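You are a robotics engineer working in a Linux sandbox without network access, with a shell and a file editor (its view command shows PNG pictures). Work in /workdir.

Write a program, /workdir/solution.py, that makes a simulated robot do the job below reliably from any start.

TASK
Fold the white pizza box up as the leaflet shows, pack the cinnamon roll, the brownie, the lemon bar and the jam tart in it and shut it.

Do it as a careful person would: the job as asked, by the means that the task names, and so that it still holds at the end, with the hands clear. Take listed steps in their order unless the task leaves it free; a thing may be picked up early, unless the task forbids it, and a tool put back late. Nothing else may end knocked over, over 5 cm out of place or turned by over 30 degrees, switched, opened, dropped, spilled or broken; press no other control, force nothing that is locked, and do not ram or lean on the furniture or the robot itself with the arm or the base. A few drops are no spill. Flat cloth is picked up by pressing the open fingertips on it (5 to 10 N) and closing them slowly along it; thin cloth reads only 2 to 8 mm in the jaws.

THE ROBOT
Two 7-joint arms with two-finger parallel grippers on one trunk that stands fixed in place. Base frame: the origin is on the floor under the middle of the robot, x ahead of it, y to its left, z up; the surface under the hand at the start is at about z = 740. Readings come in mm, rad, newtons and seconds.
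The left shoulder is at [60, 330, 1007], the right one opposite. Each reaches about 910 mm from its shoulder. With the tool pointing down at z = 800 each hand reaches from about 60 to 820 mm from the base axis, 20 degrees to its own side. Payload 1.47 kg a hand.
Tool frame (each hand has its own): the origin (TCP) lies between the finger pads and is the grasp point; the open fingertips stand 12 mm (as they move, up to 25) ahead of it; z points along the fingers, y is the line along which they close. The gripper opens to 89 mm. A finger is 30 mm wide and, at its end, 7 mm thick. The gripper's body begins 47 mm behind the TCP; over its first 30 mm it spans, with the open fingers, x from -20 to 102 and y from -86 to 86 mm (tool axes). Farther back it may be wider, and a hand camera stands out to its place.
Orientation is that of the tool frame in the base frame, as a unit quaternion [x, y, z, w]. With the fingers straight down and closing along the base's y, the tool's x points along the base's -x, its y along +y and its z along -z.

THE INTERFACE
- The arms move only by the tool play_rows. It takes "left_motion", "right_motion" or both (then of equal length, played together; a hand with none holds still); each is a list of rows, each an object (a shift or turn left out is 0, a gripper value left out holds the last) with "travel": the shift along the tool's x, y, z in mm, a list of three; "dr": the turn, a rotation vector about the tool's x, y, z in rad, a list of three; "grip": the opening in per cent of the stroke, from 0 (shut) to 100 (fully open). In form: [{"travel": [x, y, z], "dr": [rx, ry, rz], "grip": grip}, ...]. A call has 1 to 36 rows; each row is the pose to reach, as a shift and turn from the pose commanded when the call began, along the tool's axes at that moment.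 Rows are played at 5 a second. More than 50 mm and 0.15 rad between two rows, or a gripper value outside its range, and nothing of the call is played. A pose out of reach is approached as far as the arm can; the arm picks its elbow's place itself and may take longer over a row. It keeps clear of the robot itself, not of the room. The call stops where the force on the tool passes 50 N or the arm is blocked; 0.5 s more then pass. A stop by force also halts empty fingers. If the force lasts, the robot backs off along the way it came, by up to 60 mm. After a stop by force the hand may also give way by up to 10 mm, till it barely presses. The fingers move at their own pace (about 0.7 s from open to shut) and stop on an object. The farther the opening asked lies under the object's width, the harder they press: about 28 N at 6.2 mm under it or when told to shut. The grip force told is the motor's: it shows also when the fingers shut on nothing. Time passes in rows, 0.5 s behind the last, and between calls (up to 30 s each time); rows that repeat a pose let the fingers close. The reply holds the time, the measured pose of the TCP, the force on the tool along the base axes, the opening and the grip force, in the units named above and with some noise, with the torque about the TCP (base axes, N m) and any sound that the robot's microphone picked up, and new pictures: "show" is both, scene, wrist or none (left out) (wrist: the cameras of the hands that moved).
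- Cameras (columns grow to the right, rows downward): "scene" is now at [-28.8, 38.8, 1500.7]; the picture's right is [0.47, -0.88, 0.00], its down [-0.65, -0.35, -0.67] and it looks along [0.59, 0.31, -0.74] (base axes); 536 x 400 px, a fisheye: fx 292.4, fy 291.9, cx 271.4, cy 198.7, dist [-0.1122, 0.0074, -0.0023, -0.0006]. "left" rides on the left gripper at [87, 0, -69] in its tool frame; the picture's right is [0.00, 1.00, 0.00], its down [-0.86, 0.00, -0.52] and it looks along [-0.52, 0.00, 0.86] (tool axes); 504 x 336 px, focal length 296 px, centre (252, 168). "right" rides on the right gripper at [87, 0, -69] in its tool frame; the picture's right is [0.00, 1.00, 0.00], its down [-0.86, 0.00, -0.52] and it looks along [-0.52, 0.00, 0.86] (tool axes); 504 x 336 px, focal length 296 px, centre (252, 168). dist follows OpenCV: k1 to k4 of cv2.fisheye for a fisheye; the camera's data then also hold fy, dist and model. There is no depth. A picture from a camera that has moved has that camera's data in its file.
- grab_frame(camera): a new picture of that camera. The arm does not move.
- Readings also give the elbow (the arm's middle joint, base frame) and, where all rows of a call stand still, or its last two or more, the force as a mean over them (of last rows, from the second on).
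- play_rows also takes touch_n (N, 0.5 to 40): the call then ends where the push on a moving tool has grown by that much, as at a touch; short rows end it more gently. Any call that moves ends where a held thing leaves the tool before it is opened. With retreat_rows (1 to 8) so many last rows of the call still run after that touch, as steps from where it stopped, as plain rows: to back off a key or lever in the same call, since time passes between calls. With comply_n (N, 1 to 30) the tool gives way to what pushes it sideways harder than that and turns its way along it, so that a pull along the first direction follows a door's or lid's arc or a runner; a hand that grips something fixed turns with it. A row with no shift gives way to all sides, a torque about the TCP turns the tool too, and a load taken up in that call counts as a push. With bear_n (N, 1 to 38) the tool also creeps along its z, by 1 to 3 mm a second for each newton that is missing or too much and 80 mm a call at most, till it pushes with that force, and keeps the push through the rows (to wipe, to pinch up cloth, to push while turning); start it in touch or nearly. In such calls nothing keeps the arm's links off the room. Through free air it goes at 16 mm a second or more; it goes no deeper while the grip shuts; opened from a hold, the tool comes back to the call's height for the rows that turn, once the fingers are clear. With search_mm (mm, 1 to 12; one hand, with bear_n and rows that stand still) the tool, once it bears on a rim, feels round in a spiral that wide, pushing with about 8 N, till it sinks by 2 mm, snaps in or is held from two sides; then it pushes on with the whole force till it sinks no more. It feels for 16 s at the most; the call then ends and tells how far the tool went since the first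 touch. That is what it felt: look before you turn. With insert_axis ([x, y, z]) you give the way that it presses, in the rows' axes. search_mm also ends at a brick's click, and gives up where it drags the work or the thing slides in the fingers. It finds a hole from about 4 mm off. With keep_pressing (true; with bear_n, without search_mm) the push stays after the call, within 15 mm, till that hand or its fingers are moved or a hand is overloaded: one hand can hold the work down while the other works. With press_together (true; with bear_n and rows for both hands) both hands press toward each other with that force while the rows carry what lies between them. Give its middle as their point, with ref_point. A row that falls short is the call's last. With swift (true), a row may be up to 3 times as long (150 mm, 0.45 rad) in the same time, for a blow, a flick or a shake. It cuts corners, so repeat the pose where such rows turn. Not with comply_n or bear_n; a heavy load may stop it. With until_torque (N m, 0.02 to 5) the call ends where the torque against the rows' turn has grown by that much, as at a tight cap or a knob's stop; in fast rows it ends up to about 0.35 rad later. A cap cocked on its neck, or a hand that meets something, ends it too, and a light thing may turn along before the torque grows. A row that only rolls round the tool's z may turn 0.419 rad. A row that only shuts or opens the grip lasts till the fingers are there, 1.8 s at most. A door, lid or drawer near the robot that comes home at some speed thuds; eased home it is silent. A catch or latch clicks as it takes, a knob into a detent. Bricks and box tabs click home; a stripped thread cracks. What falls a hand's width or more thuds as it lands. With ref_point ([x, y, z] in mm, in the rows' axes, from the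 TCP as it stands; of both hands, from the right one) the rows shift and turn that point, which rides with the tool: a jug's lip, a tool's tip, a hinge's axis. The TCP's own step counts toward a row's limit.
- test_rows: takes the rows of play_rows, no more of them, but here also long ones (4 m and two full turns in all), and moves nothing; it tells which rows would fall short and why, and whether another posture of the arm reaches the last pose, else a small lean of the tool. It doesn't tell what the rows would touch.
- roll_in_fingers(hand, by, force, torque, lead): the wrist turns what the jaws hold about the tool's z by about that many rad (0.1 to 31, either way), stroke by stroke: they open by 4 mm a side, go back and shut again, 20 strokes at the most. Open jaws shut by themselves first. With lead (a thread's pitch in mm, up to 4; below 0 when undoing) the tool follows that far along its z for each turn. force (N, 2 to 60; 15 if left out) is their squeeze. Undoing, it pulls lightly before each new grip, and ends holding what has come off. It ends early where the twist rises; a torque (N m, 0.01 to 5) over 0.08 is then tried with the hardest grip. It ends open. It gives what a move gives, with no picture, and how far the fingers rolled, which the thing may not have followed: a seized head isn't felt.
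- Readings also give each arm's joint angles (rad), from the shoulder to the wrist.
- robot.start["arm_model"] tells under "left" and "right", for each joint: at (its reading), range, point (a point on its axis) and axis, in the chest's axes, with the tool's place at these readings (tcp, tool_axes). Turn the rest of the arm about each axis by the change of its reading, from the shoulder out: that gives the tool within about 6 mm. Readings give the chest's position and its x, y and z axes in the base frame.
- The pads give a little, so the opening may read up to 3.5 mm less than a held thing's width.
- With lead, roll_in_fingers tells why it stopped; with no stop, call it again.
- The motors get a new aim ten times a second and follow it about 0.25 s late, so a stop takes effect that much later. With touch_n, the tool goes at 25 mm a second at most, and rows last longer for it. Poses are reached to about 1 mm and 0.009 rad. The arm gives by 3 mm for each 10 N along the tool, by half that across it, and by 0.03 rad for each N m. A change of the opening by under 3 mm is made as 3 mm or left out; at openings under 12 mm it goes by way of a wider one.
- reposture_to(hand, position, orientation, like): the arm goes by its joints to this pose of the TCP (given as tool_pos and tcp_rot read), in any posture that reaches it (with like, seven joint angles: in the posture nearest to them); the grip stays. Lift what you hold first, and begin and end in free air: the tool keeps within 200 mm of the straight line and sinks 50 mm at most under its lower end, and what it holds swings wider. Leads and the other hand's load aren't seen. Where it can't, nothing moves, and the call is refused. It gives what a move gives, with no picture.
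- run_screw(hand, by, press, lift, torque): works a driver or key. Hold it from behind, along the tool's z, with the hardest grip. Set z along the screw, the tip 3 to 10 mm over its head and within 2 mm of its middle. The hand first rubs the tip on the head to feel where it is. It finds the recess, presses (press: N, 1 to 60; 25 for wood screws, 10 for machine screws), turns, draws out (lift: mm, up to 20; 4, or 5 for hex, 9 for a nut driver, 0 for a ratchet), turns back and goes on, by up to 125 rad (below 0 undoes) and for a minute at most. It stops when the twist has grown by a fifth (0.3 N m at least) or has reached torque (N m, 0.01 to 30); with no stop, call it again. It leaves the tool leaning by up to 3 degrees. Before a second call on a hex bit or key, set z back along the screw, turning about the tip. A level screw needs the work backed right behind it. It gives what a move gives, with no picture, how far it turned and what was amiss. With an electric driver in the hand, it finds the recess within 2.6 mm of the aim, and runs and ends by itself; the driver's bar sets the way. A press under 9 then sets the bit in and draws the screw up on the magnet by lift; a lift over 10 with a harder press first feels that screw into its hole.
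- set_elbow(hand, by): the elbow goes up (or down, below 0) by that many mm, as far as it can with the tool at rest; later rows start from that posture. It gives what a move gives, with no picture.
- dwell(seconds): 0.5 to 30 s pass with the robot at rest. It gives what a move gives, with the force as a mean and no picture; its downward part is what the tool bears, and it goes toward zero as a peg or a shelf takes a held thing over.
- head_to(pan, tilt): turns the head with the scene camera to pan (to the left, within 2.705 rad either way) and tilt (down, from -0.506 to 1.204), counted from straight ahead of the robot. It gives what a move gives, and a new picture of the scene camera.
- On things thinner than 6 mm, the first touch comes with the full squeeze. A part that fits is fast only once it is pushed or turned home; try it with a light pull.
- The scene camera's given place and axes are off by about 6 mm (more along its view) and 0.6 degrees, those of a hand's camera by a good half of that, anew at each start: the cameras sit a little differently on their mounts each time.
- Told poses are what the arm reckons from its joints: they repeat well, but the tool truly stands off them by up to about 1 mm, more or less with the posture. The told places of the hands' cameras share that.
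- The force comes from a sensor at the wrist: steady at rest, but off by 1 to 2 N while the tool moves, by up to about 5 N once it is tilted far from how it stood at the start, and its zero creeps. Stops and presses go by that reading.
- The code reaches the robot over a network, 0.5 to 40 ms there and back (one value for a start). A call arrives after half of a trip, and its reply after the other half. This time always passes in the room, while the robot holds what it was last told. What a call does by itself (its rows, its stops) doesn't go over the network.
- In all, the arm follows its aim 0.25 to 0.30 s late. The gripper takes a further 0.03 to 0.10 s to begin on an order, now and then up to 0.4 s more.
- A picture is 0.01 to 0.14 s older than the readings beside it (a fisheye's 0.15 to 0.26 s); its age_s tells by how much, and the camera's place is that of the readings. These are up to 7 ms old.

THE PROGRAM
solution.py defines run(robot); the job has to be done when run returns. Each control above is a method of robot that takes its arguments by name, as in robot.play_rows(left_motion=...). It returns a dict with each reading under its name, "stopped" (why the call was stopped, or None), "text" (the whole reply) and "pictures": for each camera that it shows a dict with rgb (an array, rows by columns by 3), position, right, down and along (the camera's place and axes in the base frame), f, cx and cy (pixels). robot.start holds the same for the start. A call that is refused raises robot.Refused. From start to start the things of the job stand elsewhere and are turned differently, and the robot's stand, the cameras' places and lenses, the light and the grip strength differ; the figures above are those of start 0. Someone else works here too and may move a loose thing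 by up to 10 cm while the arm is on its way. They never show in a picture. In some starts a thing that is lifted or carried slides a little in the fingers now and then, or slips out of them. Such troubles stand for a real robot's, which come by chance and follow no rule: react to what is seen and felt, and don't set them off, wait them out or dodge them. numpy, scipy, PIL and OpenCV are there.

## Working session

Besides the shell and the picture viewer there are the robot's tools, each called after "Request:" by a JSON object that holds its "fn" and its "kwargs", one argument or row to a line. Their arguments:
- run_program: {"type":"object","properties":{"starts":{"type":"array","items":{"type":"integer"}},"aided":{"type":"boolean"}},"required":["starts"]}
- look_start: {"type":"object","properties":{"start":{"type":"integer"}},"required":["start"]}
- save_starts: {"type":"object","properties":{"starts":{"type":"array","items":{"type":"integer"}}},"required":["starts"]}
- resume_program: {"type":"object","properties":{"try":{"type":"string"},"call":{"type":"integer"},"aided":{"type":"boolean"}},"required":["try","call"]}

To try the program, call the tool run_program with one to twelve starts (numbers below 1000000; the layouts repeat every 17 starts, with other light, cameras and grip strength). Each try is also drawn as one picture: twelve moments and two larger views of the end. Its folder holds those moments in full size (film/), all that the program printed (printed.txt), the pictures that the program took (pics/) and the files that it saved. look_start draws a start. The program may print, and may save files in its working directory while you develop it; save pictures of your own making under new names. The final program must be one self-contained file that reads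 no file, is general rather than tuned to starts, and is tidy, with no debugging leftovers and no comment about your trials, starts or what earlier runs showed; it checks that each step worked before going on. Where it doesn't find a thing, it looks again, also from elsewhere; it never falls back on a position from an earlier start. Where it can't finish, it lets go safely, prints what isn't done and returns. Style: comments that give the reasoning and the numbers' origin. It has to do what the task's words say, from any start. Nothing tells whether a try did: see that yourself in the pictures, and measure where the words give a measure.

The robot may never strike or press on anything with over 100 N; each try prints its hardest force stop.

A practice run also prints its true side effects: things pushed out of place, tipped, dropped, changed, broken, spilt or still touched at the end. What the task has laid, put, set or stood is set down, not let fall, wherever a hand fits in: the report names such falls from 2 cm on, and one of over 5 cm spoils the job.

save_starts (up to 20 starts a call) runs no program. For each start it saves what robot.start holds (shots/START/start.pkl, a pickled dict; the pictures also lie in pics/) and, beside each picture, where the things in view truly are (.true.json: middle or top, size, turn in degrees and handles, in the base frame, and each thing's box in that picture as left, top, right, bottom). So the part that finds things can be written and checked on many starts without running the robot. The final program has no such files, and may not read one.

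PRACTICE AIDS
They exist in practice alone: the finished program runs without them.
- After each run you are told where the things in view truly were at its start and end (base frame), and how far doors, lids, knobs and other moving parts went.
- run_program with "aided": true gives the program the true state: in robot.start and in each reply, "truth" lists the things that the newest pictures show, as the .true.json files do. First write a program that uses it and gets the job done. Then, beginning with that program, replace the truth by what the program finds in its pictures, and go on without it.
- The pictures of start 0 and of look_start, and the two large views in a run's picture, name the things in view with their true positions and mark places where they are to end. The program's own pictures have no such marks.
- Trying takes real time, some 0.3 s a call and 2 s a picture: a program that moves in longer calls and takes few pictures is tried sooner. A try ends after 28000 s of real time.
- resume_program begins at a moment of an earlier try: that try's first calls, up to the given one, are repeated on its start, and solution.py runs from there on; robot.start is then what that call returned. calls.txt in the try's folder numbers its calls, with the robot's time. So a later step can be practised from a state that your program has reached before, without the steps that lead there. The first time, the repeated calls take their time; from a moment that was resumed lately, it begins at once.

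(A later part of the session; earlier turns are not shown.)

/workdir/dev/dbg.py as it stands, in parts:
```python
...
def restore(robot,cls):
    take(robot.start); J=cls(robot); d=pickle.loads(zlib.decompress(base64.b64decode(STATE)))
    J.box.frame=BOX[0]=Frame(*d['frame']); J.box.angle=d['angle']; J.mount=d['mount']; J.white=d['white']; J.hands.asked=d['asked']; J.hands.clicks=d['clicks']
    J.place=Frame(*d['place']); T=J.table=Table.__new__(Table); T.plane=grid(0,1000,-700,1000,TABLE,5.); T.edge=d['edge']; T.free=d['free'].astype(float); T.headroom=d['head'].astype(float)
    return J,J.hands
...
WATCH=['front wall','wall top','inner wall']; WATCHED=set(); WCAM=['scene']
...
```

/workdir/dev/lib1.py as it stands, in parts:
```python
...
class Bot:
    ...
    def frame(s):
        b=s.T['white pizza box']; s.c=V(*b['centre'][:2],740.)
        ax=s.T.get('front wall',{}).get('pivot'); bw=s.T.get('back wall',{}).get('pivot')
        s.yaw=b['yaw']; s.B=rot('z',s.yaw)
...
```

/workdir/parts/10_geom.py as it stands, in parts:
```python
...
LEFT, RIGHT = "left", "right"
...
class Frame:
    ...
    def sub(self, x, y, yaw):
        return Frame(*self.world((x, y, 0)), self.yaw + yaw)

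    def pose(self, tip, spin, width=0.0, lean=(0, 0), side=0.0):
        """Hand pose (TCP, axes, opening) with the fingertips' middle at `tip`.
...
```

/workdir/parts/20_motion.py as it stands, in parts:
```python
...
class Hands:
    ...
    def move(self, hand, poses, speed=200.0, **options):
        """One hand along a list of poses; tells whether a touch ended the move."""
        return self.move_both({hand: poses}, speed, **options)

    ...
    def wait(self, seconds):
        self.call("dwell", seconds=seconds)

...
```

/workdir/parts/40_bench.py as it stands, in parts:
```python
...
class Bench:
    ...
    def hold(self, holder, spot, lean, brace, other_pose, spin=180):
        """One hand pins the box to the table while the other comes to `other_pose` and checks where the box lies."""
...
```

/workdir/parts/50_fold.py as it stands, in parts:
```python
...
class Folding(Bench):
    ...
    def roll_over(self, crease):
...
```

```bash
cd /workdir && cat parts/40_bench.py
```

```text
# ---------------------------------------------------------------- looking, holding and shifting

class Bench:
    """What all steps share: finding the box, keeping it in reach, holding it down, and trying again."""

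    PARK = {LEFT: (330, 560, 270), RIGHT: (330, -400, 270)}  # here the arms leave the table in view

    def __init__(self, robot):
        self.hands, self.box, self.table = Hands(robot), Box(), None
        self.mount = {camera: np.zeros(6) for camera in ("scene", LEFT, RIGHT)}
        self.white = {}
        self.braced = {}
        self.place = None  # where the box is to lie for the work in hand

    def view(self, camera, white=None):
        self.hands.wait(0.5)  # a picture is older than its readings, so it is taken at rest
        picture = self.hands.call("grab_frame", camera=camera)["pictures"][camera]
        return View(picture, self.hands.balls(), self.mount[camera], white)

    def look(self, hand, at, height, spin=180, tilts=(20, 10, 0, -10), white=None):
        """A picture from above a point of the table. Tilted by 31 degrees, a hand's camera would look straight down."""
        H = self.hands
        for tilt in tilts:
            axes = turn(UP, spin) @ DOWN @ turn((0, 1, 0), tilt)
            pose = vec(*at[:2], TABLE + height) - axes @ CAMERA, axes, STROKE
            if H.arm[hand].posture(pose) is not None:
                break
        H.swing(hand, pose)
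        H.grip(hand, STROKE, 1)
        return self.view(hand, white)

    def park(self, hand):
        pose = ROOM.pose(self.PARK[hand], 180, STROKE)
        if np.linalg.norm(self.hands.pose(hand)[0] - pose[0]) > 10:
            self.hands.swing(hand, pose)

    def let_go(self, hand):
        """Let go of whatever the hand holds or presses, and rise straight clear of it."""
        H = self.hands
        if hand in self.braced:
            back = -self.braced.pop(hand)
            H.move(hand, [H.pose(hand, back * 0.5 + 5 * UP), H.pose(hand, back + 12 * UP)])
        elif H.opening(hand) > H.asked[hand] + 1.5:
            H.grip(hand, min(H.opening(hand) + 12, STROKE))
        rise = TABLE + 110 - H.tip(hand)[2]
        if rise > 5:
            H.move(hand, [H.pose(hand, rise * UP)], 150)

    def withdraw(self):
        """Both hands come clear, the holder last; the right arm makes room for the left one's camera."""
        for hand in sorted((RIGHT, LEFT), key=lambda h: h in self.braced):
            self.let_go(hand)
        self.park(RIGHT)

    def survey(self):
        """Find the box anew, and the bare table round it, with the scene camera."""
        H, box = self.hands, self.box
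        for hand in (RIGHT, LEFT):
            self.park(hand)
        for pan, tilt in ((0.25, 1.0), (0.55, 0.9), (-0.1, 0.9)):
            H.call("head_to", pan=pan, tilt=tilt)
            scene = self.view("scene")
            box.search(scene)
            box.fit([scene], reaches=(6, 3, 3))
            close = self.look(LEFT, box.frame.world((0, 60, 0)) + (30, 0, 0), 330)
            box.fit([close])
            if box.fit([scene, close], [self.mount["scene"], self.mount[LEFT].copy()], (8, 4, 3, 3)) > 0.6:
                self.table = Table(scene, box)
                return
            self.park(LEFT)
        raise Trouble("the box is not to be seen")

    def locate(self, v=40, gauge=()):
        """Measure the box's place, and the named creases, from above the point v of its middle line."""
        box = self.box
        for last in (False, True):
            expected = dict(box.angle)
            view = self.look(LEFT, box.frame.world((0, v, 0)) + (30, 0, 0), 330)
            share = box.fit([view])
            if gauge:
                box.angle.update(expected)
                for name in gauge:
                    box.gauge(view, name)
                share = box.fit([view], reaches=(8, 3, 3))
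            if share > 0.7:
                return
            box.angle.update(expected)
            if not last:
                self.survey()
        raise Trouble("the box does not look as it should")

    def calibrate(self):
        """The hands' cameras sit some mm off their told places. Pictures of the flat blank with the
        hands spun three ways tell those errors from the blank's own place."""
        box = self.box
        for _ in range(3):
            views, mounts = [], []
            for hand, stands in ((LEFT, ((20, 220, 260, 180), (20, -70, 260, 180), (0, 20, 220, 90), (0, 100, 220, 270))),
                                 (RIGHT, ((20, 60, 260, 180), (20, -130, 260, 180), (0, -30, 220, 270), (0, -90, 220, 90)))):
                for u, v, height, spin in stands:
                    views.append(self.look(hand, box.frame.world((u, v, 0)), height, spin))
                    mounts.append(self.mount[hand])
                self.white[hand] = views[-4].white
                self.park(hand)
            if box.fit(views, mounts) > 0.8:
                return
            for hand in (LEFT, RIGHT):
                self.mount[hand][:] = 0
            self.survey()
        raise Trouble("the cameras do not agree on the blank")

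    def slide(self):
        """Both hands press on flat panels and take the box toward its place, as far as one such hold serves.
        A single hand would do for a shift, but its fingertips slip in a turn."""
        H, box = self.hands, self.box
        middle = vec(0, 60, 0)  # the blank's centre of weight
        ends = [vec(*frame.world(middle)[:2], frame.yaw) for frame in (box.frame, self.place)]
        way = self.table.way(*ends, box.footprint() - middle[:2])
        # slowly: an arm that sets off fast dips into the table
        steps = [way[0]] + [p for a, b in zip(way, way[1:])
                            for p in np.linspace(a, b, int((np.abs(b - a) / (4, 4, 1.2)).max()) + 2)[1:]]
        frames = [Frame(x, y, TABLE, yaw).sub(*-middle[:2], 0) for x, y, yaw in steps]
        tracks = np.array([frame.world(box.flat_spots()) for frame in frames]).swapaxes(0, 1)

        def merit(pair):
            # both hands over the table, in reach with the fingers down, and on their own sides of each other
            left, right = pair
            good = (left[:, 1] - right[:, 1] > 150) & (np.linalg.norm(left - right, axis=1) > 195)
            for hand, track in zip((LEFT, RIGHT), pair):
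                reach = np.linalg.norm((track - H.arm[hand].points[0])[:, :2], axis=1)
                good &= (track[:, 0] > self.table.edge + 20) & (reach < 690) & (reach > 230) & (self.table.room(track, True) > 70)
            return np.cumprod(good).sum(), np.linalg.norm(left[0] - right[0])

        pair = max(((left, right) for left in tracks for right in tracks), key=merit)
        count = merit(pair)[0]
        if count < 3:
            raise Trouble("there is no hold for both hands")
        paths = {}
        for hand, track in zip((LEFT, RIGHT), pair):
            at = lambda point, z: ROOM.pose((*point[:2], z), 180)
            H.swing(hand, at(track[0], 130))
            H.move(hand, [at(track[0], 100), at(track[0], 60)])
            self.touch_down(hand, at(track[0], -3))
            # the arms trail their aim by some 8 mm under this drag
            last = track[count - 1] - track[count - 2]
            beyond = [track[count - 1] + more * last / (np.linalg.norm(last) + 0.5) for more in (4, 8)]
            paths[hand] = [at(p, CARD) for p in [*track[1:count], *beyond]]
        H.move_both({hand: [H.pose(hand)] * 8 for hand in paths}, push=(14, -UP))
        H.aim = {hand: ROOM.pose((*track[0, :2], CARD), 180) for hand, track in zip((LEFT, RIGHT), pair)}
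        H.move_both(paths, push=(14, -UP))
        box.frame = frames[count - 1]
        H.move_both({hand: [H.pose(hand, 110 * UP)] for hand in paths})

    def bring(self, v=40):
        """Bring the box to its place, unless it lies there within what the hands can spare."""
        for _ in range(8):
            off = self.box.frame.origin - self.place.origin
            on_table = self.box.frame.world(np.pad(self.box.footprint(), ((0, 0), (0, 1))))[:, 0].min() > self.table.edge + 15
            if np.abs(off).max() < 15 and abs(wrap(self.box.frame.yaw)) < 5 and on_table:
                return
            try:
                self.slide()
            except Trouble as trouble:
                print("Sliding the box:", trouble)
            self.withdraw()
            if self.mount[LEFT].any():
                self.locate(v)
            else:
                self.survey()
        raise Trouble("the box does not slide to its place")

    def touch_down(self, hand, pose):
        touched = self.hands.move(hand, [pose], touch_n=4)
        if not touched or self.hands.tip(hand)[2] > TABLE + 15:
            raise Trouble("the %s hand does not find the card under it" % hand)

    def hold(self, holder, spot, lean, brace, other_pose, spin=180):
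        """One hand pins the box to the table while the other comes to `other_pose` and checks where the box lies."""
        H, box = self.hands, self.box
        above = lambda z: box.frame.pose((*spot, z), spin, 0, lean)
        for hand in (LEFT, RIGHT):
            pose = above(110) if hand == holder else other_pose
            H.swing(hand, pose, -0.7 if hand == holder == RIGHT else -0.3)  # that elbow out, clear of the left arm
            H.grip(hand, pose[2], 1)
        H.move(holder, [above(60)])
        self.touch_down(holder, above(-3))
        # A pressing arm gives outward and the folding hand pushes the card, so the holder is drawn the other way.
        inward = (H.arm[holder].points[0] - H.tip(holder)) * (1, 1, 0)
        shift = self.braced[holder] = 5.5 * (inward / np.linalg.norm(inward) + box.frame.axes @ vec(*brace, 0))
        H.move(holder, [H.pose(holder, shift * min(k / 5, 1)) for k in range(9)], push=(25, -UP), keep_pressing=True)
        before = box.frame
        share = box.fit([self.view(LEFT if holder == RIGHT else RIGHT)], reaches=(10, 4, 3), doubt=3)
        if share < 0.5 or np.linalg.norm(box.frame.origin - before.origin) > 10:
            raise Trouble("the box has moved")

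    def insist(self, what, act, done, tries=3):
        """Act and check, till the check holds."""
        for _ in range(tries):
            self.bring()
            try:
                act()
            except Trouble as trouble:
                print("%s: %s" % (what, trouble))
            self.withdraw()
            if done():
                return
        raise Trouble("%s did not work out" % what)
```

```bash
cd /workdir && cat parts/30_see.py parts/35_room.py
```

```text
# ---------------------------------------------------------------- pictures

class View:
    """A picture, with the place it was taken from and the parts of it that the robot itself hides."""

    def __init__(self, picture, balls, mount=np.zeros(6), white=None):
        self.lens = picture
        self.remount(mount)
        rgb = cv2.GaussianBlur(picture["rgb"].astype(np.float32), (0, 0), 0.8) + 4
        # the brightest things in view are card, leaflet or arm, all white: they give the colour cast
        bright = rgb[..., 2] >= np.percentile(rgb[..., 2], 97)
        self.white = np.median(rgb[bright], axis=0) if white is None else white
        self.rgb = rgb / self.white.astype(np.float32)
        # about 0 on the brown table, 0.4 on lit card and 0.2 on card in shade
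        self.pale = self.rgb[..., 2] - 0.6 * self.rgb[..., 0]
        self.clear = np.ones(self.pale.shape, np.uint8)
        ahead = (balls[:, :3] - self.eye) @ self.axes[:, 2]
        for ball, depth in zip(balls, ahead):
            if depth > ball[3] + 5:
                ring = ball[:3] + ball[3] * np.vstack([self.axes.T, -self.axes.T, np.array(CUBE) @ self.axes.T / 3 ** .5])
                cv2.fillConvexPoly(self.clear, cv2.convexHull(self.project(ring).astype(np.int32)), 0)
        self.clear = cv2.erode(self.clear, np.ones((5, 5), np.uint8))

    def remount(self, mount):
        """Correct the told place by a shift (mm) and a turn (degrees) in the camera's own axes."""
        axes = np.array([self.lens[k] for k in ("right", "down", "along")], float).T
        self.eye = self.lens["position"] + axes @ mount[:3]
        self.axes = axes @ Rotation.from_rotvec(np.radians(mount[3:])).as_matrix()

    def project(self, points):
        x, y, z = np.moveaxis((points - self.eye) @ self.axes, -1, 0)
        lens = self.lens
        if "dist" in lens:
            r = np.hypot(x, y) + 1e-9
            a = np.arctan2(r, z)
            scale = a * np.polyval([*lens["dist"][::-1], 1], a * a) / r
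        else:
            scale = 1 / np.maximum(z, 5)
        return np.stack([lens["cx"] - 0.5 + lens["f"] * x * scale,
                         lens["cy"] - 0.5 + lens.get("fy", lens["f"]) * y * scale], -1)


def sample(image, pixels):
    """The image's values at these pixels; 0 beyond its border."""
    flat = np.asarray(pixels, np.float32).reshape(-1, pixels.shape[-2], 2)
    return cv2.remap(image, flat, None, cv2.INTER_LINEAR).reshape(pixels.shape[:-1] + image.shape[2:])


def grid(x0, x1, y0, y1, z, step):
    """Points of a level plane; rows run along x, columns along y."""
    x, y = np.meshgrid(np.arange(x0, x1, step), np.arange(y0, y1, step), indexing="ij")
    return np.stack([x, y, np.full(x.shape, z)], -1).astype(float)


# ---------------------------------------------------------------- the box

def mirrored(half):
    return half + [(-u, v) for u, v in half[::-1]]


def blank():
    """The blank as measured in pictures: for each panel its parent, a point and the axis of its crease,
    and its outline. u runs across the blank and v from the front wall to the lid, both from the floor's middle."""
    across = lambda parent, v, half: (parent, (0, v), (np.sign(v), 0), mirrored(half))
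    panels = {
        "floor": (None, (0, 0), (1, 0), mirrored([(81.4, -86.6), (81.4, 86.6)])),
        "front wall": across("floor", -86.6, [(82.5, -86.6), (82.5, -133.6)]),
        "wall top": across("front wall", -133.6, [(80, -133.6), (80, -140.5)]),
        "inner wall": across("wall top", -140.5, [(79.2, -140.5), (76.3, -184.7), (63, -184.7), (60, -187.8), (29, -187.8), (26, -184.7)]),
        "back wall": across("floor", 86.6, [(82, 86.6), (82, 133.3)]),
        "lid": across("back wall", 133.3, [(77.8, 133.3), (77.8, 298)]),
        "flap": across("lid", 297, [(72.2, 297), (61, 336.2)])}
    for s, side in ((-1, "near "), (1, "far ")):
        flip = lambda points: [(s * u, v) for u, v in points]
        panels[side + "side"] = ("floor", (s * 81.4, 0), (0, -s), flip([(81.4, -83.3), (129, -83.3), (129, 83.3), (81.4, 83.3)]))
        panels[side + "front ear"] = (side + "side", (0, -83.3), (-1, 0),
                                      flip([(84, -83.3), (127, -83.3), (127, -122.6), (117.2, -142.7), (84, -142.7)]))
        panels[side + "back ear"] = (side + "side", (0, 83.3), (1, 0),
                                     flip([(84, 83.3), (127, 83.3), (127, 118.2), (116.8, 138), (84, 138)]))
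        panels[side + "wing"] = ("lid", (s * 76.5, 0), (0, -s),
                                 flip([(76.5, 139.5), (85, 141), (95.2, 148), (104, 159), (116.2, 182.6), (116.2, 275.7), (76.5, 291)]))
    return panels


class Box:
    """Where the box lies and how far each crease is folded, in degrees."""

    PANELS = blank()

    def __init__(self):
        self.frame = None
        self.angle = dict.fromkeys(self.PANELS, 0.0)
        rim, along, owner = [], [], []
        for k, (_, _, _, outline) in enumerate(self.PANELS.values()):
            corners = np.array([(u, v, CARD / 2) for u, v in outline])
            for a, b in zip(corners, np.roll(corners, -1, 0)):
                length = np.linalg.norm(b - a)
                for t in np.linspace(0, 1, int(length / 5) + 1, endpoint=False):
                    rim.append(a + (b - a) * t)
                    along.append((b - a) / length * (t > 0))  # corners have no direction
                    owner.append(k)
        self.rim, self.along, self.owner = np.array(rim), np.array(along), np.array(owner)

    def edges(self, frame, angle, eye):
        """The panels' rims in the room, on the face that is turned to the eye, and their directions."""
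        placed = {None: (frame.axes, frame.origin)}
        for name, (parent, point, axis, _) in self.PANELS.items():
            rot, shift = placed[parent]
            step, point = turn((*axis, 0), angle[name]), vec(*point, CARD / 2)
            placed[name] = rot @ step, rot @ (point - step @ point) + shift
        rots, shifts = (np.array([placed[name][k] for name in self.PANELS])[self.owner] for k in (0, 1))
        points, normals = np.einsum("nij,nj->ni", rots, self.rim) + shifts, rots[:, :, 2]
        facing = np.sign(((eye - points) * normals).sum(1, keepdims=True))
        return points + normals * facing * CARD / 2, np.einsum("nij,nj->ni", rots, self.along)

    def fill(self, pixels, shape):
        mask = np.zeros(shape, np.uint8)
        for k in range(len(self.PANELS)):
            cv2.fillPoly(mask, [np.round(pixels[self.owner == k] * 8).astype(np.int32)], 1, shift=3)
        return mask

    def silhouette(self, view, angle):
        pixels = view.project(self.edges(self.frame, angle, view.eye)[0])
        return cv2.morphologyEx(self.fill(pixels, view.pale.shape), cv2.MORPH_CLOSE, np.ones((7, 7), np.uint8))

    def search(self, view):
        """Find the box anywhere on the table, by its silhouette at every turn."""
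        step = 6.0
        plane = grid(-100, 1100, -700, 1000, TABLE, step)
        pixels = view.project(plane)
        seen = sample(np.clip(view.pale / 0.14 - 1, -1, 1) * view.clear, pixels)
        near = self.frame.origin if self.frame else vec(430, 190, TABLE)
        best = -np.inf
        for yaw in range(-180, 180, 5):
            points = self.edges(Frame(*near, yaw), self.angle, view.eye)[0]
            shadow = view.eye + (points - view.eye) * (view.eye[2] - TABLE) / (view.eye[2] - points[:, 2:])
            mask = self.fill(((shadow - near) / step + 65)[:, 1::-1], (131, 131))
            # pale inside, and a band of bare table all round
            template = (2.0 * mask - cv2.dilate(mask, np.ones((9, 9), np.uint8))).astype(np.float32)
            template[cv2.erode(mask, np.ones((9, 9), np.uint8)) > 0] = 0.3
            score = cv2.matchTemplate(seen, template, cv2.TM_CCORR)
            if score.max() > best:
                i, j = np.unravel_index(score.argmax(), score.shape)
                best, self.frame = score.max(), Frame(*plane[i + 65, j + 65], yaw)

    def measure(self, view, reach):
        """Look for the step from card to table within `reach` pixels of each rim point on the silhouette.
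        Gives the points' numbers, the outward normals, the pixels found, and which of them are sound."""
        points, along = self.edges(self.frame, self.angle, view.eye)
        pixels = view.project(points)
        normals = (view.project(points + along) - pixels)[:, ::-1] * (1, -1)
        normals /= np.linalg.norm(normals, axis=1, keepdims=True) + 1e-9
        across = lambda image, t: sample(image, pixels[:, None] + normals[:, None] * np.reshape(t, (-1, 1)))
        inside = across(self.silhouette(view, self.angle), [-3, 3]).astype(int)
        normals *= (inside[:, 0] - inside[:, 1])[:, None]
        used = np.flatnonzero(normals.any(1) & across(view.clear, [-4, 0, 4]).all(1))
        steps = np.arange(-reach - 3, reach + 4)
        pale = across(view.pale, steps)[used]
        drop = pale[:, :-2] - pale[:, 2:]
        valid = (pale[:, :-6] > 0.11) & (pale[:, 6:] < 0.6 * pale[:, :-6]) & (across(view.clear, steps[6:])[used] > 0)
        strength = drop[:, 2:-2] * valid * (1 - 0.3 * np.abs(steps[3:-3]) / reach)
        k, n = strength.argmax(1), np.arange(len(used))
        a, b, c = drop[n, k + 1], drop[n, k + 2], drop[n, k + 3]
        offset = k - reach + np.clip(0.5 * (a - c) / np.minimum(a - 2 * b + c, -1e-6), -1, 1)
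        return used, normals[used], pixels[used] + normals[used] * offset[:, None], strength[n, k] > 0.04

    def fit(self, views, mounts=None, reaches=(20, 8, 3, 3), doubt=30):
        """Fit place, turn and folded creases to the outline in these pictures, and with `mounts`
        (a correction for each picture, shared within a camera) the cameras too. Gives the share of the outline found."""
        start, folded = self.frame, [name for name, a in self.angle.items() if a]
        cameras = list({id(m): m for m in mounts or []}.values())
        x0 = np.concatenate([[*start.origin[:2], start.yaw], [self.angle[name] for name in folded], *cameras])
        # what is believed beforehand holds what the pictures leave open; the mounts' spread is the stated one
        spread = np.array([doubt, doubt, doubt / 3] + [5] * len(folded) + [3, 3, 6, 0.35, 0.35, 0.35] * len(cameras))

        def apply(x):
            self.frame = Frame(x[0], x[1], TABLE, x[2])
            self.angle.update(zip(folded, x[3:]))
            for mount, values in zip(cameras, x[3 + len(folded):].reshape(-1, 6)):
                mount[:] = values
            for view, mount in zip(views, mounts or []):
                view.remount(mount)

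        def misses(x):
            apply(x)
            return np.concatenate([((view.project(self.edges(self.frame, self.angle, view.eye)[0][used]) - found) * normals).sum(1)[sound]
                                   for view, (used, normals, found, sound) in zip(views, seen)])

        x = x0
        for reach in reaches:
            seen = [self.measure(view, reach) for view in views]
            scale = max(reach / 4, 0.7)
            robust = lambda r: r * (1 + (r / scale) ** 2) ** -0.35
            x = least_squares(lambda x: np.r_[robust(misses(x)), (x - x0) / spread], x, x_scale=spread, max_nfev=12).x
            apply(x)
        return (np.abs(misses(x)) < 1.5).sum() / max(sum(len(used) for used, *_ in seen), 30)

    def gauge(self, view, name):
        """How far a crease is folded: the angle whose silhouette agrees best with the picture."""
        evidence = np.clip(view.pale / 0.11 - 1, -1, 1) * view.clear
        trials = np.arange(-20, 121, 3.0)
        scores = [(evidence * self.silhouette(view, {**self.angle, name: a})).sum() for a in trials]
        # among angles that look alike, the expected one stands
        self.angle[name] = trials[np.argmax(scores - np.abs(trials - self.angle[name]))]

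    def footprint(self):
        return self.edges(Frame(0, 0, 0, 0), self.angle, UP)[0][::3, :2]

    def flat_spots(self):
        """The middles of the panels that lie on the table with room above them."""
        flat = lambda name: name is None or not self.angle[name] and flat(self.PANELS[name][0])
        return np.array([(*(np.min(outline, 0) + np.max(outline, 0)) / 2, 0) for name, (*_, outline) in self.PANELS.items()
                         if flat(name) and name not in ("front wall", "wall top", "back wall")])


# ---------------------------------------------------------------- room on the table

class Table:
    """Where the table is bare, from a picture of the scene camera, and ways to slide the box over it."""

    STEP = 5.0

    def __init__(self, view, box):
        self.plane = grid(0, 1000, -700, 1000, TABLE, self.STEP)
        pixels = view.project(self.plane)
        rgb, seen = sample(view.rgb, pixels) + 1e-3, sample(view.clear, pixels) > 0
        card = ndimage.binary_dilation(sample(box.silhouette(view, box.angle), pixels), iterations=3)
        redness = np.log(rgb[..., 0] / rgb[..., 1])
        around = ndimage.binary_dilation(card, iterations=8) & ~card & seen
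        bare = redness > 0.55 * np.percentile(redness[around], 60)
        # the front edge is the first row that is mostly table, less the 12 mm that the board's front face adds
        x, y = self.plane[..., 0], self.plane[..., 1]
        counted = seen & ~card & (y > -250) & (y < 450)
        rows = (bare & counted).sum(1) > 0.7 * counted.sum(1)
        self.edge = x[ndimage.binary_opening(rows, np.ones(8)).argmax(), 0] + 12
        taken = ndimage.binary_opening(~bare & ~card & seen & (x > self.edge), np.ones((3, 3)))
        taken = ndimage.binary_fill_holes(ndimage.binary_closing(taken, np.ones((5, 5))))
        self.free = ndimage.distance_transform_edt(~taken) * self.STEP
        # what hides over twice the tin's area (1100 cells) is taken to stand tall, as the leaflet does
        labels, _ = ndimage.label(taken)
        tall = taken & (np.bincount(labels.ravel()) > 2400)[labels]
        self.headroom = ndimage.distance_transform_edt(~tall) * self.STEP

    def room(self, points, high=False):
        """Distance from these points to the nearest thing on the table; with `high`, to the nearest tall one."""
        cells = (np.asarray(points)[..., :2] - self.plane[0, 0, :2]) / self.STEP
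        return ndimage.map_coordinates(self.headroom if high else self.free, np.moveaxis(cells, -1, 0), order=1, mode="nearest")

    def best_place(self, wish, low, high):
        """The place nearest to `wish` with the box square to the robot, the points `low` (u, v) clear of
        everything and over the table, and the points `high` clear of tall things."""
        places = grid(wish[0] - 60, wish[0] + 120, wish[1] - 60, wish[1] + 300, TABLE, self.STEP).reshape(-1, 3)
        lack = lambda room: np.maximum(25 - room.min(1), 0)
        cost = np.linalg.norm((places[:, :2] - wish) * (1.5, 1), axis=1)
        cost += 20 * lack(self.room(places[:, None, :2] + low)) + 20 * lack(self.room(places[:, None, :2] + high, True))
        cost += 20 * np.maximum(self.edge + 25 - places[:, 0] - low[:, 0].min(), 0)
        return Frame(*places[cost.argmin()], 0)

    def way(self, start, goal, outline):
        """Places (x, y, turn) for the point by which the box is slid: the shortest way of
        shift, turn and shift that keeps `outline`, given about that point, off the other things."""
        def trouble(way):
            steps = np.concatenate([np.linspace(a, b, 14) for a, b in zip(way, way[1:])])
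            c, s = cosd(steps[:, 2:]), sind(steps[:, 2:])
            x, y = steps[:, :1] + c * outline[:, 0] - s * outline[:, 1], steps[:, 1:2] + s * outline[:, 0] + c * outline[:, 1]
            squeeze = np.maximum(20 - self.room(np.stack([x, y], -1)).min(1), 0)
            # the hand must press over the table, and the less of the card hangs over the edge the better
            return (40 * squeeze.max() + 10 * squeeze.mean() + 40 * max(self.edge + 70 - steps[:, 0].min(), 0)
                    + 0.5 * max(self.edge - x.min(), 0) + 0.2 * np.abs(np.diff(way, axis=0)).sum())

        ways = []
        swing = wrap(goal[2] - start[2])
        for end in [start[2] + swing] + [start[2] + swing - 360 * np.sign(swing)] * int(abs(swing) > 120):
            ways.append(np.array([start, (*goal[:2], end)]))
            for x, y, _ in grid(self.edge + 75, 620, 50, 560, 0, 25).reshape(-1, 3):
                ways.append(np.array([start, (x, y, start[2]), (x, y, end), (*goal[:2], end)]))
        return min(ways, key=trouble)
```

```bash
cd /workdir && cat dev/dbg.py dev/build.sh dev/res.sh dev/brief.sh dev/last.sh dev/r_front.py; sed -n '/^def run/,$p' solution.py
```

```text
# ======== development only ========
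import builtins as _b, time as _t
np.set_printoptions(precision=1, suppress=True, linewidth=170)
def print(*a,**k):
    with open('log.txt','a') as f: _b.print(*a,file=f,**k)
TRUTH={}; FRESH=[]; NCALL=[0]; MINGAP=[999]
def balls(arm,q,w=0):
    p,R,P,A=arm.forward(np.array(q)); out=[]
    def cap(a,b,r):
        n=int(np.linalg.norm(b-a)/20)+2
        for t in np.linspace(0,1,n): out.append(np.r_[a+(b-a)*t,r])
    A=A/np.linalg.norm(A,axis=1)[:,None]
    f=P[4]+A[4]*((P[3]-P[4])@A[4]); d=(P[4]-f)/np.linalg.norm(P[4]-f)
    cap(P[1],P[2],65); cap(P[3]-A[3]*55,P[3]+A[3]*55,60); cap(P[3],f+d*80,60); cap(f+d*80,P[4],50)
    cap(P[5]-A[5]*35,P[5]+A[5]*35,48); z=R[:,2]
    cap(P[6]-z*105,P[6],45)
    T=lambda *a:p+R@np.array(a,float)
    for y in (-22,0,22): cap(T(0,y,-135),T(0,y,-75),35)
    cap(T(-40,0,-110),T(-40,0,-90),22); cap(T(35,0,-120),T(87,0,-82),10); cap(T(87,0,-82),T(87,0,-82),22)
    tl=finger_reach(w)
    for sy in (-1,1):
        cap(T(0,sy*(w/2+4),tl-12),T(0,sy*(w/2+8),tl-45),15); cap(T(0,sy*(w/2+8),tl-45),T(0,sy*(w*.4+40),tl-70),14)
    return np.array(out)
def gap(a,b):
    d=np.linalg.norm(a[:,None,:3]-b[None,:,:3],axis=2)-a[:,None,3]-b[None,:,3]
    i,j=np.unravel_index(d.argmin(),d.shape); return d[i,j],a[i,:3],b[j,:3]
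def take(r):
    t=r.get('truth')
    if t:
        t=t['things'] if isinstance(t,dict) else t
        FRESH[:]=t
        for x in t: TRUTH[x['name'].replace('white pizza box ','')]=x
_call=Hands.call
CALLER=[None]; GAP=[0]; VERB=[False]; BOX=[None]; HH=[None]
def _dbgcall(self,name,**args):
    import sys
    try: r=_call(self,name,**args)
    except Trouble as e:
        print('   !! refused',name,args.get('hand'),str(e)[:200]); raise
    take(r); HH[0]=self
    if name not in ('grab_frame','test_rows'): NCALL[0]+=1
    f=CALLER[0]
    tag=f'{NCALL[0]} {f.f_code.co_name}:{f.f_lineno}'
    for l in r.get('text','').split('\n'):
        if any(x in l for x in ('short','sound','heard','click','thud','clear of','slid','left the')): print('   !!',tag,l[:130])
    if name!='grab_frame':
        rd=self.reading
        g=gap(*[balls(self.arm[h],rd[h+'_joint angles'],rd[h+'_grip_width']) for h in (LEFT,RIGHT)])
        s=''; GAP[0]=g[0]
        for h in (LEFT,RIGHT):
            if h+'_motion' in args or args.get('hand')==h or np.linalg.norm(self.force(h))>2:
                B=BOX[0] or Frame(0,0,0,0)
                s+=f" {h[0]} tip {B.local(self.tip(h))} F {B.axes.T@self.force(h)} w {self.opening(h)} g {rd[h+'_finger_force']:.0f}"+(f" q {np.array(rd[h+'_joint angles'])}" if name=='reposture_to' else '')
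        line=f"{tag} t={rd['time']:.0f} gap {g[0]:.0f}{s} {'STOP '+r['stopped'][:60] if r.get('stopped') else ''}"
        with open('calls.log','a') as fh: fh.write(line+'\n')
        if VERB[0] or g[0]<5 or (r.get('stopped') and 'as was asked' not in r['stopped']): print('    ',line)
    return r
Hands.call=_dbgcall
def angles(H,tag='',cam='scene'):
    if cam: H.call('grab_frame',camera=cam)
    ab=lambda n:''.join(w[0] for w in n.replace('white pizza box ','').split())
    bx=[(x['centre'],x['yaw'],x['tilt']) for x in FRESH if x['name']=='white pizza box']
    print(f"[{NCALL[0]} t={H.reading['time']:.0f}]",tag,' '.join(f"{ab(x['name'])}={x['now']:.0f}" for x in sorted(FRESH,key=lambda x:x['name']) if 'now' in x),*bx)
PIV={'front wall':(0,-86.6),'back wall':(0,86.6),'left side':(-81.4,0),'right side':(81.4,0)}
def true_frame():
    T={x['name'].replace('white pizza box ',''):x for x in FRESH}
    P=[(PIV[n],T[n]['pivot'][:2]) for n in PIV if n in T]
    if 'white pizza box' in T: P.append(((0,0),T['white pizza box']['centre'][:2]))
    if len(P)<2: return None
    a=np.array([complex(*p[0]) for p in P]); b=np.array([complex(*p[1]) for p in P])
    th=np.angle(((b-b.mean())*np.conj(a-a.mean())).sum()); c=b.mean()-a.mean()*np.exp(1j*th)
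    return Frame(c.real,c.imag,740,np.degrees(th))

_fit=Box.fit
def _dbgfit(self,views,*a,**k):
    import sys
    q=_fit(self,views,*a,**k); BOX[0]=self.frame; who=sys._getframe(1).f_code.co_name
    T=true_frame(); e='' if T is None else f" err {self.frame.origin[:2]-T.origin[:2]} {wrap(self.frame.yaw-T.yaw):.1f}"
    tn={x['name'].replace('white pizza box ','').replace('left','near').replace('right','far').replace('lid wing','wing').replace('lid flap','flap'):x['now'] for x in FRESH if 'now' in x}
    ab=lambda n:''.join(w[0] for w in n.split())
    an=' '.join(f"{ab(n)}={a:.0f}"+(f"/{tn[n]:.0f}" if n in tn else '') for n,a in self.angle.items() if a)
    line=f"[{NCALL[0]} t={HH[0].reading['time']:.0f}] {who} q={q:.2f} {self.frame.origin[:2]} {self.frame.yaw:.1f}{e} {an}"
    with open('calls.log','a') as fh: fh.write(line+'\n')
    LASTFIT[0]=line
    if who in('calibrate',) or VERB[0] or who=='hold' and q<0.65: print(line)
    return q
Box.fit=_dbgfit; LASTFIT=['']
def _after(cls,name):
    f=getattr(cls,name)
    def g(self,*a,**k):
        try: return f(self,*a,**k)
        finally: print(LASTFIT[0])
    setattr(cls,name,g)
_after(Bench,'locate'); _after(Bench,'survey')

import pickle, zlib, base64
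def snap(J,what):
    T=J.table; H=J.hands
    d=dict(frame=(*J.box.frame.origin,J.box.frame.yaw),angle=J.box.angle,mount=J.mount,white=J.white,asked=H.asked,clicks=H.clicks,
           place=J.place and (*J.place.origin,J.place.yaw),edge=T.edge,free=np.minimum(T.free,255).astype(np.uint8),head=np.minimum(T.headroom,255).astype(np.uint8))
    t=H.reading['time']
    open(f"state_{t:.1f}.txt",'w').write(base64.b64encode(zlib.compress(pickle.dumps(d))).decode())
    print(f'--- {what} t={t:.1f}')
def restore(robot,cls):
    take(robot.start); J=cls(robot); d=pickle.loads(zlib.decompress(base64.b64decode(STATE)))
    J.box.frame=BOX[0]=Frame(*d['frame']); J.box.angle=d['angle']; J.mount=d['mount']; J.white=d['white']; J.hands.asked=d['asked']; J.hands.clicks=d['clicks']
    J.place=Frame(*d['place']); T=J.table=Table.__new__(Table); T.plane=grid(0,1000,-700,1000,TABLE,5.); T.edge=d['edge']; T.free=d['free'].astype(float); T.headroom=d['head'].astype(float)
    return J,J.hands
_insist=Bench.insist
def _dbginsist(self,what,*a,**k):
    snap(self,what); return _insist(self,what,*a,**k)
Bench.insist=_dbginsist
WATCH=['front wall','wall top','inner wall']; WATCHED=set(); WCAM=['scene']
_call2=Hands.call
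def _watchcall(self,name,**a):
    import sys
    f=sys._getframe(1)
    while f.f_code.co_name in ('move_both','move','bear','wait','swing','grip','view'): f=f.f_back
    CALLER[0]=f
    r=_call2(self,name,**a)
    if name!='grab_frame' and f.f_code.co_name in WATCHED:
        take(self.robot.grab_frame(camera=WCAM[0])); T={x['name'].replace('white pizza box ',''):x for x in FRESH}
        ab=lambda n:''.join(w[0] for w in n.split()); B=BOX[0]; rd=self.reading
        hs=[h for h in (LEFT,RIGHT) if h+'_motion' in a]
        i=lambda v:' '.join(f'{x:.0f}' for x in v)
        print(f"  {f.f_code.co_name}:{f.f_lineno} t={rd['time']:.0f} gap {GAP[0]:.0f}",*[f"{h[0]} [{i(B.local(self.tip(h)))}] F[{i(B.axes.T@self.force(h))}] w{self.opening(h):.0f}" for h in hs],'|',' '.join(f"{ab(n)}={T[n]['now']:.0f}" for n in WATCH if n in T))
    return r
Hands.call=_watchcall
#!/bin/bash
# build.sh [dbg] < extra
cd /workdir; cat parts/*.py > solution.py
if [ "$1" = dbg ]; then cat dev/dbg.py - >> solution.py; fi
python3 -m py_compile solution.py
#!/bin/bash
# res.sh RUN TIME < run-function : build with the state saved at that time; prints the call to resume at
cd /workdir; (echo "STATE='$(cat runs/$1/state_$2.txt)'"; cat) | dev/build.sh dbg
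awk -v t=$2 '$2<=t+0.05{n=$1} END{print "resume",n}' runs/$1/calls.txt
#!/bin/bash
/workdir/dev/last.sh 300 | grep -v "withdraw:\|park:\|look:\| hold:\|touch_down:\|locate:" | sed -E 's/ +/ /g; s/\[ /[/g; s/ \]/]/g; s/ g [0-9]+//g' | cut -c1-${1:-190}
#!/bin/bash
d=$(ls -d /workdir/runs/* | sort | tail -1); echo $d; cut -c1-${1:-200} $d/log.txt; tail -5 $d/printed.txt | cut -c1-200
def run(robot):
    take(robot.start); J=Folding(robot); H=J.hands
    try: J.fold()
    except Trouble as t: print('TROUBLE',t)
    snap(J,'end'); angles(H,'end')
def run(robot):
    J,H=restore(robot,Folding); box=J.box
    WATCH[:]=['left back ear','right back ear','left side','right side']
    sv, hand, holder = (1, LEFT, RIGHT)
    at = lambda su, inward, past, z=22: box.frame.pose((su * (87 - inward), sv * (83.3 + past), z), 180, 0, (0, sv * 12))
    J.hold(holder, (0, -52 * sv), (0, -15 * sv), (0, min(sv, 0)), at(sv, -32, 52, 110))
    WATCHED.add('run')
    for su,z,path in ((1,22,((-12, 50), (9, 42), (22, 26), (34, 10), (39, -8), (36, -20))),(-1,13,((-12, 50), (9, 42), (22, 26), (34, 10), (40, -2),(41,-10)))):
        H.move(hand, [at(su, -55, 52, 80), at(su, -55, 52,z)])
        for p in path: H.move(hand,[at(su,*p,z)],70)
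        H.wait(1.5)
        H.move(hand, [at(su, 45, -5,z), at(su, 45, 5, 85)], 150)
```

```bash
cd /workdir && cat dev/x37.py
```

```text
def lid_point(a,b,s,n):
    return (86.6+46.7*cosd(a)+s*cosd(a+b)-n*sind(a+b), 1.3+46.7*sind(a)+s*sind(a+b)+n*cosd(a+b))
def run(robot):
    take(robot.start); J=Job(robot); H=J.hands; VERB[0]=True
    B=J.box=BOX[0]=Frame(438,138,740,3); H.asked[RIGHT]=0; H.asked[LEFT]=26
    H.move(RIGHT,[B.pose((0,-130,70),-180,0,(0,-25)),B.pose((0,-105,42),-180,0,(0,-40)),B.pose((0,-93,38),-180,0,(0,-40))],120); angles(H,'stop')
    tip=lambda v,z,lean: B.pose((0,v+6*cosd(lean),z-6*sind(lean)),180,0,(0,lean))
    blade=lambda a,b,lean,s,n=-1.3: tip(*lid_point(a,b,s,n),lean)
    H.move(LEFT,[B.pose((60,330,250),90,0,(0,10))])
    H.swing(LEFT,tip(330,200,30))
    H.move(LEFT,[blade(28,0,50,205),blade(30,0,50,145)])
    H.move(LEFT,[blade(42,8,50,142),blade(52,14,50,130),blade(57,18,52,100)],80); angles(H,'75')
    H.move(LEFT,[blade(62,14,55,66),blade(75,14,50,58),blade(90,18,42,50)],30); angles(H,'wall')
    H.move(LEFT,[blade(92,30,32,46),blade(92,42,25,44)],30); angles(H,'42')
    H.move(LEFT,[blade(90,55,22,52),blade(90,66,20,68)],20); angles(H,'66')
    V=lambda beta,s,lean,w: B.pose((0,*lid_point(90,90-beta,s,-1.3)),180,w,(0,lean),w/2)
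    def Vs(beta,gapv=0):
        s=78
        v,z=lid_point(90,90-beta,s,-1.3); lean=np.degrees(np.arctan2(z-36,88.2-v)); w=np.hypot(z-36,88.2-v)
        return B.pose((0,v+gapv,z),180,w,(0,lean),w/2)
    H.move(LEFT,[V(24,70,19,0),V(24,70,19,40),V(24,70,19,86)],40); angles(H,'opened')
    H.move(LEFT,[V(24,70,32,86),Vs(24)],30); angles(H,'V')
    def flap(beta,phi,r,extra=0):
        g=phi-beta; v,z=lid_point(90,90-beta,163.7,0)
        v+=-r*cosd(g)-1.3*sind(g)+extra; z+=-r*sind(g)+1.3*cosd(g)
        return B.pose((0,v-6*cosd(25),z-6*sind(25)),-180,0,(0,-25))
    H.move(RIGHT,[B.pose((0,-125,60),-180,0,(0,-35)),flap(24,70,24,-22)],80); angles(H,'before','right')
    H.move(RIGHT,[flap(24,70,24),flap(24,85,24,5)],20); angles(H,'85','right')
    H.move(RIGHT,[flap(24,100,24,7),flap(23,118,24,7)],20); angles(H,'118','right')
    H.move_both({RIGHT:[flap(17,115,24,7)],LEFT:[Vs(17)]},20); angles(H,'b17','right')
    H.move_both({RIGHT:[flap(11,110,24,7)],LEFT:[Vs(11)]},20); angles(H,'b11','right')
    H.move_both({RIGHT:[flap(11,110,24,-20)],LEFT:[Vs(9)]},20); angles(H,'retreat','right')
    top=lambda z: B.pose((0,-62,z),-180,0,(0,-20))
    H.move(RIGHT,[B.pose((0,-95,100),-180,0,(0,-20)),top(100)],60)
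    H.move_both({RIGHT:[top(54)],LEFT:[Vs(3)]},25); angles(H,'down','right')
    H.bear(RIGHT,8,-UP,2); H.wait(8); angles(H,'pressed')
    H.move(RIGHT,[H.pose(RIGHT,(0,-20,80))],40); angles(H,'r off')
    H.move(LEFT,[H.pose(LEFT,(0,8,6)),H.pose(LEFT,(0,30,100))],40); angles(H,'off')
    H.wait(20); angles(H,'20s')
```

Request:
{"fn": "resume_program", "kwargs": {
  "try": "runs/049_start7",
  "call": 137,
  "aided": true
}}

```text
start 7: the program ran to its end; ended at 285 s after 45 calls; force stops 0; side effects: bakebox is still touched; picture: runs/052_start7/film.png
truly, at the start (base frame, mm): white pizza box middle [512.0, 219.0, 741.0], turned 51.0 degrees; cinnamon roll middle [588.0, -63.0, 758.0], turned -18.0 degrees; white pizza box inside top [511.0, 220.0, 743.0], turned 51.0 degrees; brownie middle [630.0, -167.0, 755.0], turned -13.0 degrees; lemon bar middle [562.0, -145.0, 755.0], turned -22.0 degrees; jam tart middle [657.0, -85.0, 754.0], turned -18.0 degrees; white pizza box back wall middle [426.0, 288.0, 741.0], turned to -0.0 degrees (shut 90.0, open 0.0); white pizza box left back ear middle [361.0, 205.0, 741.0], turned to 0.0 degrees (shut 90.0, open 0.0); white pizza box left side middle [447.0, 137.0, 741.0], turned to 0.0 degrees (shut 90.0, open 0.0); white pizza box right back ear middle [492.0, 369.0, 741.0], turned to 0.0 degrees (shut 90.0, open 0.0); white pizza box right side middle [578.0, 301.0, 741.0], turned to -0.0 degrees (shut 90.0, open 0.0); white pizza box lid middle [344.0, 353.0, 741.0], turned to -0.0 degrees (shut 90.0, open 0.0); baking tin middle [609.0, -115.0, 744.0], turned -18.0 degrees; white pizza box left lid wing middle [282.0, 281.0, 741.0], turned to 0.0 degrees (shut 90.0, open 0.0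); white pizza box right lid wing middle [401.0, 429.0, 741.0], turned to 0.0 degrees (shut 90.0, open 0.0); white pizza box front wall middle [599.0, 150.0, 741.0], turned to -0.0 degrees (shut 90.0, open 0.0)
truly, at the end (base frame, mm): white pizza box middle [493.0, 201.0, 741.0], turned 0.0 degrees; white pizza box inside top [493.0, 203.0, 743.0], turned 0.0 degrees; white pizza box front wall middle [494.0, 91.0, 742.0], turned to 0.0 degrees (shut 90.0, open 0.0); white pizza box wall top middle [495.0, 64.0, 742.0], turned to -0.0 degrees (shut 90.0, open 0.0); white pizza box left back ear middle [432.0, 292.0, 769.0], turned to 72.5 degrees (shut 90.0, open 0.0); white pizza box right front ear middle [583.0, 89.0, 764.0], turned to -3.7 degrees (shut 90.0, open 0.0); white pizza box right side middle [580.0, 202.0, 765.0], turned to 76.9 degrees (shut 90.0, open 0.0); white pizza box inner wall middle [495.0, 37.0, 742.0], turned to 0.0 degrees (shut 90.0, open 0.0); white pizza box left front ear middle [403.0, 88.0, 764.0], turned to -12.3 degrees (shut 90.0, open 0.0); white pizza box left side middle [408.0, 200.0, 765.0], turned to 80.2 degrees (shut 90.0, open 0.0); white pizza box back wall middle [492.0, 311.0, 741.0], turned to 0.0 degrees (shut 90.0, open 0.0); white pizza box right back ear middle [554.0, 289.0, 770.0], turned to 81.1 degrees (shut 90.0, open 0.0); white pizza box lid middle [491.0, 416.0, 741.0], turned to -0.0 degrees (shut 90.0, open 0.0); white pizza box left lid wing middle [396.0, 419.0, 742.0], turned to 0.0 degrees (shut 90.0, open 0.0); white pizza box right lid wing middle [587.0, 420.0, 742.0], turned to 0.0 degrees (shut 90.0, open 0.0); white pizza box lid flap middle [491.0, 517.0, 742.0], turned to 0.0 degrees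 (shut 90.0, open 0.0)
truly, parts that move: white pizza box back wall turns from 90 (shut) to 0 (open) degrees: -0 at the start, -0 to -0 on the way, 0 at the end; white pizza box left back ear turns from 90 (shut) to 0 (open) degrees: 0 at the start, -27.9 to 130.2 on the way, 72.5 at the end; white pizza box left side turns from 90 (shut) to 0 (open) degrees: 0 at the start, 0 to 146.6 on the way, 80.2 at the end; white pizza box right back ear turns from 90 (shut) to 0 (open) degrees: 0 at the start, -16.4 to 148 on the way, 81.1 at the end; white pizza box right side turns from 90 (shut) to 0 (open) degrees: -0 at the start, -0 to 142 on the way, 76.9 at the end; white pizza box lid turns from 90 (shut) to 0 (open) degrees: -0 at the start, -0 to -0 on the way, -0 at the end; white pizza box left lid wing turns from 90 (shut) to 0 (open) degrees: 0 at the start, 0 to 0 on the way, 0 at the end; white pizza box right lid wing turns from 90 (shut) to 0 (open) degrees: 0 at the start, 0 to 0 on the way, 0 at the end
```

```bash
cd /workdir && dev/brief.sh
```

```text
/workdir/runs/052_start7
 run:1114 t=261 gap 166 l [142 136 23] F[-0 0 0] w0 | rbe=-4 ls=86 rs=84
 run:1115 t=264 gap 148 l [100 133 20] F[1 0 -0] w0 | rbe=1 ls=86 rs=84
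 run:1115 t=265 gap 130 l [78 125 23] F[1 0 0] w0 | rbe=31 ls=86 rs=85
 run:1115 t=266 gap 109 l [65 110 22] F[1 1 -1] w0 | rbe=61 ls=86 rs=85
 run:1115 t=267 gap 89 l [53 93 22] F[0 1 -0] w0 | rbe=96 ls=86 rs=86
 run:1115 t=268 gap 72 l [48 75 22] F[-0 1 0] w0 | lbe=-12 rbe=129 ls=86 rs=83
 run:1115 t=268 gap 62 l [51 63 22] F[-0 -0 -0] w0 | lbe=-12 rbe=148 ls=86 rs=78
 run:1116 t=270 gap 61 | lbe=-12 rbe=147 ls=86 rs=77
 run:1117 t=272 gap 92 l [42 88 85] F[0 -0 -0] w0 | lbe=-12 rbe=81 ls=86 rs=77
 run:1114 t=274 gap 166 l [-142 135 13] F[1 0 0] w0 | lbe=-12 ls=86 rs=77
 run:1115 t=275 gap 144 l [-98 133 13] F[0 0 0] w0 | lbe=4 ls=86 rs=77
 run:1115 t=276 gap 128 l [-79 125 12] F[-1 0 -0] w0 | ls=86 rs=77
 run:1115 t=277 gap 107 l [-64 109 13] F[-1 1 -0] w0 | ls=86 rs=77
 run:1115 t=278 gap 86 l [-53 93 14] F[0 1 -0] w0 | lbe=98 rbe=81 ls=86 rs=77
 run:1115 t=279 gap 73 l [-47 82 13] F[0 1 -0] w0 | lbe=117 rbe=81 ls=86 rs=77
 run:1115 t=281 gap 66 l [-47 73 13] F[1 0 0] w0 | lbe=130 rbe=81 ls=84 rs=77
 run:1116 t=283 gap 66 | lbe=130 rbe=81 ls=83 rs=77
 run:1117 t=285 gap 90 l [-41 88 85] F[0 -0 0] w0 | rbe=81 ls=80 rs=77
```

```bash
cd /workdir && dev/res.sh 049_start7 373.6 <<'EOF'
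def run(robot):
    J,H=restore(robot,Folding); box=J.box
    WATCH[:]=['left front ear','right front ear','left side','right side','front wall','wall top','inner wall']
    J.hold(LEFT, (0, 55), (0, 15), (0, -1), box.frame.pose((-130, -50, 120), 180, 0, (0, -12)))
    WATCHED.add('run'); WATCHED.add('roll_over')
    for su in (-1,1):
        at=lambda out,z: box.frame.pose((su*(81.4+1.3+15+out),-50,z),180,0,(0,-12))
        H.move(RIGHT,[at(25,90),at(25,36)])
        H.move(RIGHT,[at(2,36)],40)
        H.move(RIGHT,[at(-1,36)],40)
        H.move(RIGHT,[at(-3,36)],40)
        H.wait(3)
        H.move(RIGHT,[at(20,36),at(20,90)],100)
    H.move(RIGHT,[box.frame.pose((0, -200, 120), 180, 0, (0, -6))])
    crease = box.frame.sub(0, -86.6, -90)
    J.roll_over(crease)
EOF
```

```text
resume 213
```

Request:
{"fn": "resume_program", "kwargs": {
  "try": "runs/049_start7",
  "call": 213,
  "aided": true
}}

```text
start 7: the program ran to its end; ended at 429 s after 48 calls; force stops 0; side effects: bakebox is still touched; bakebox inner is still touched; picture: runs/053_start7/film.png
truly, at the start (base frame, mm): white pizza box middle [512.0, 219.0, 741.0], turned 51.0 degrees; cinnamon roll middle [588.0, -63.0, 758.0], turned -18.0 degrees; white pizza box inside top [511.0, 220.0, 743.0], turned 51.0 degrees; brownie middle [630.0, -167.0, 755.0], turned -13.0 degrees; lemon bar middle [562.0, -145.0, 755.0], turned -22.0 degrees; jam tart middle [657.0, -85.0, 754.0], turned -18.0 degrees; white pizza box back wall middle [426.0, 288.0, 741.0], turned to -0.0 degrees (shut 90.0, open 0.0); white pizza box left back ear middle [361.0, 205.0, 741.0], turned to 0.0 degrees (shut 90.0, open 0.0); white pizza box left side middle [447.0, 137.0, 741.0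], turned to 0.0 degrees (shut 90.0, open 0.0); white pizza box right back ear middle [492.0, 369.0, 741.0], turned to 0.0 degrees (shut 90.0, open 0.0); white pizza box right side middle [578.0, 301.0, 741.0], turned to -0.0 degrees (shut 90.0, open 0.0); white pizza box lid middle [344.0, 353.0, 741.0], turned to -0.0 degrees (shut 90.0, open 0.0); baking tin middle [609.0, -115.0, 744.0], turned -18.0 degrees; white pizza box left lid wing middle [282.0, 281.0, 741.0], turned to 0.0 degrees (shut 90.0, open 0.0); white pizza box right lid wing middle [401.0, 429.0, 741.0], turned to 0.0 degrees (shut 90.0, open 0.0); white pizza box front wall middle [599.0, 150.0, 741.0], turned to -0.0 degrees (shut 90.0, open 0.0)
truly, at the end (base frame, mm): white pizza box middle [491.0, 201.0, 741.0], turned -3.0 degrees; cinnamon roll middle [588.0, -63.0, 758.0], turned -18.0 degrees; white pizza box inside top [491.0, 203.0, 743.0], turned -3.0 degrees; lemon bar middle [562.0, -145.0, 755.0], turned -22.0 degrees; white pizza box inner wall middle [487.0, 127.0, 771.0], turned to 111.9 degrees (shut 90.0, open 0.0); white pizza box front wall middle [487.0, 114.0, 765.0], turned to 89.1 degrees (shut 90.0, open 0.0); white pizza box wall top middle [487.0, 117.0, 791.0], turned to 49.6 degrees (shut 90.0, open 0.0); white pizza box right front ear middle [540.0, 115.0, 766.0], turned to 89.5 degrees (shut 90.0, open 0.0); white pizza box back wall middle [497.0, 311.0, 741.0], turned to 0.0 degrees (shut 90.0, open 0.0); white pizza box left front ear middle [434.0, 120.0, 766.0], turned to 89.5 degrees (shut 90.0, open 0.0); white pizza box right back ear middle [551.0, 285.0, 766.0], turned to 83.1 degrees (shut 90.0, open 0.0); white pizza box left back ear middle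 [439.0, 292.0, 766.0], turned to 79.3 degrees (shut 90.0, open 0.0); white pizza box right side middle [573.0, 197.0, 765.0], turned to 87.7 degrees (shut 90.0, open 0.0); white pizza box left side middle [409.0, 205.0, 765.0], turned to 87.8 degrees (shut 90.0, open 0.0); white pizza box lid middle [502.0, 416.0, 741.0], turned to -0.0 degrees (shut 90.0, open 0.0); white pizza box right lid wing middle [597.0, 415.0, 742.0], turned to 0.0 degrees (shut 90.0, open 0.0)
truly, parts that move: white pizza box back wall turns from 90 (shut) to 0 (open) degrees: -0 at the start, -2 to 0.3 on the way, 0 at the end; white pizza box left back ear turns from 90 (shut) to 0 (open) degrees: 0 at the start, -12.3 to 144.7 on the way, 79.3 at the end; white pizza box left side turns from 90 (shut) to 0 (open) degrees: 0 at the start, 0 to 89.6 on the way, 87.8 at the end; white pizza box right back ear turns from 90 (shut) to 0 (open) degrees: 0 at the start, -3.7 to 148.6 on the way, 83.1 at the end; white pizza box right side turns from 90 (shut) to 0 (open) degrees: -0 at the start, -0 to 90 on the way, 87.7 at the end; white pizza box lid turns from 90 (shut) to 0 (open) degrees: -0 at the start, -0 to -0 on the way, -0 at the end; white pizza box left lid wing turns from 90 (shut) to 0 (open) degrees: 0 at the start, 0 to 0 on the way, 0 at the end; white pizza box right lid wing turns from 90 (shut) to 0 (open) degrees: 0 at the start, 0 to 0 on the way, 0 at the end
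```

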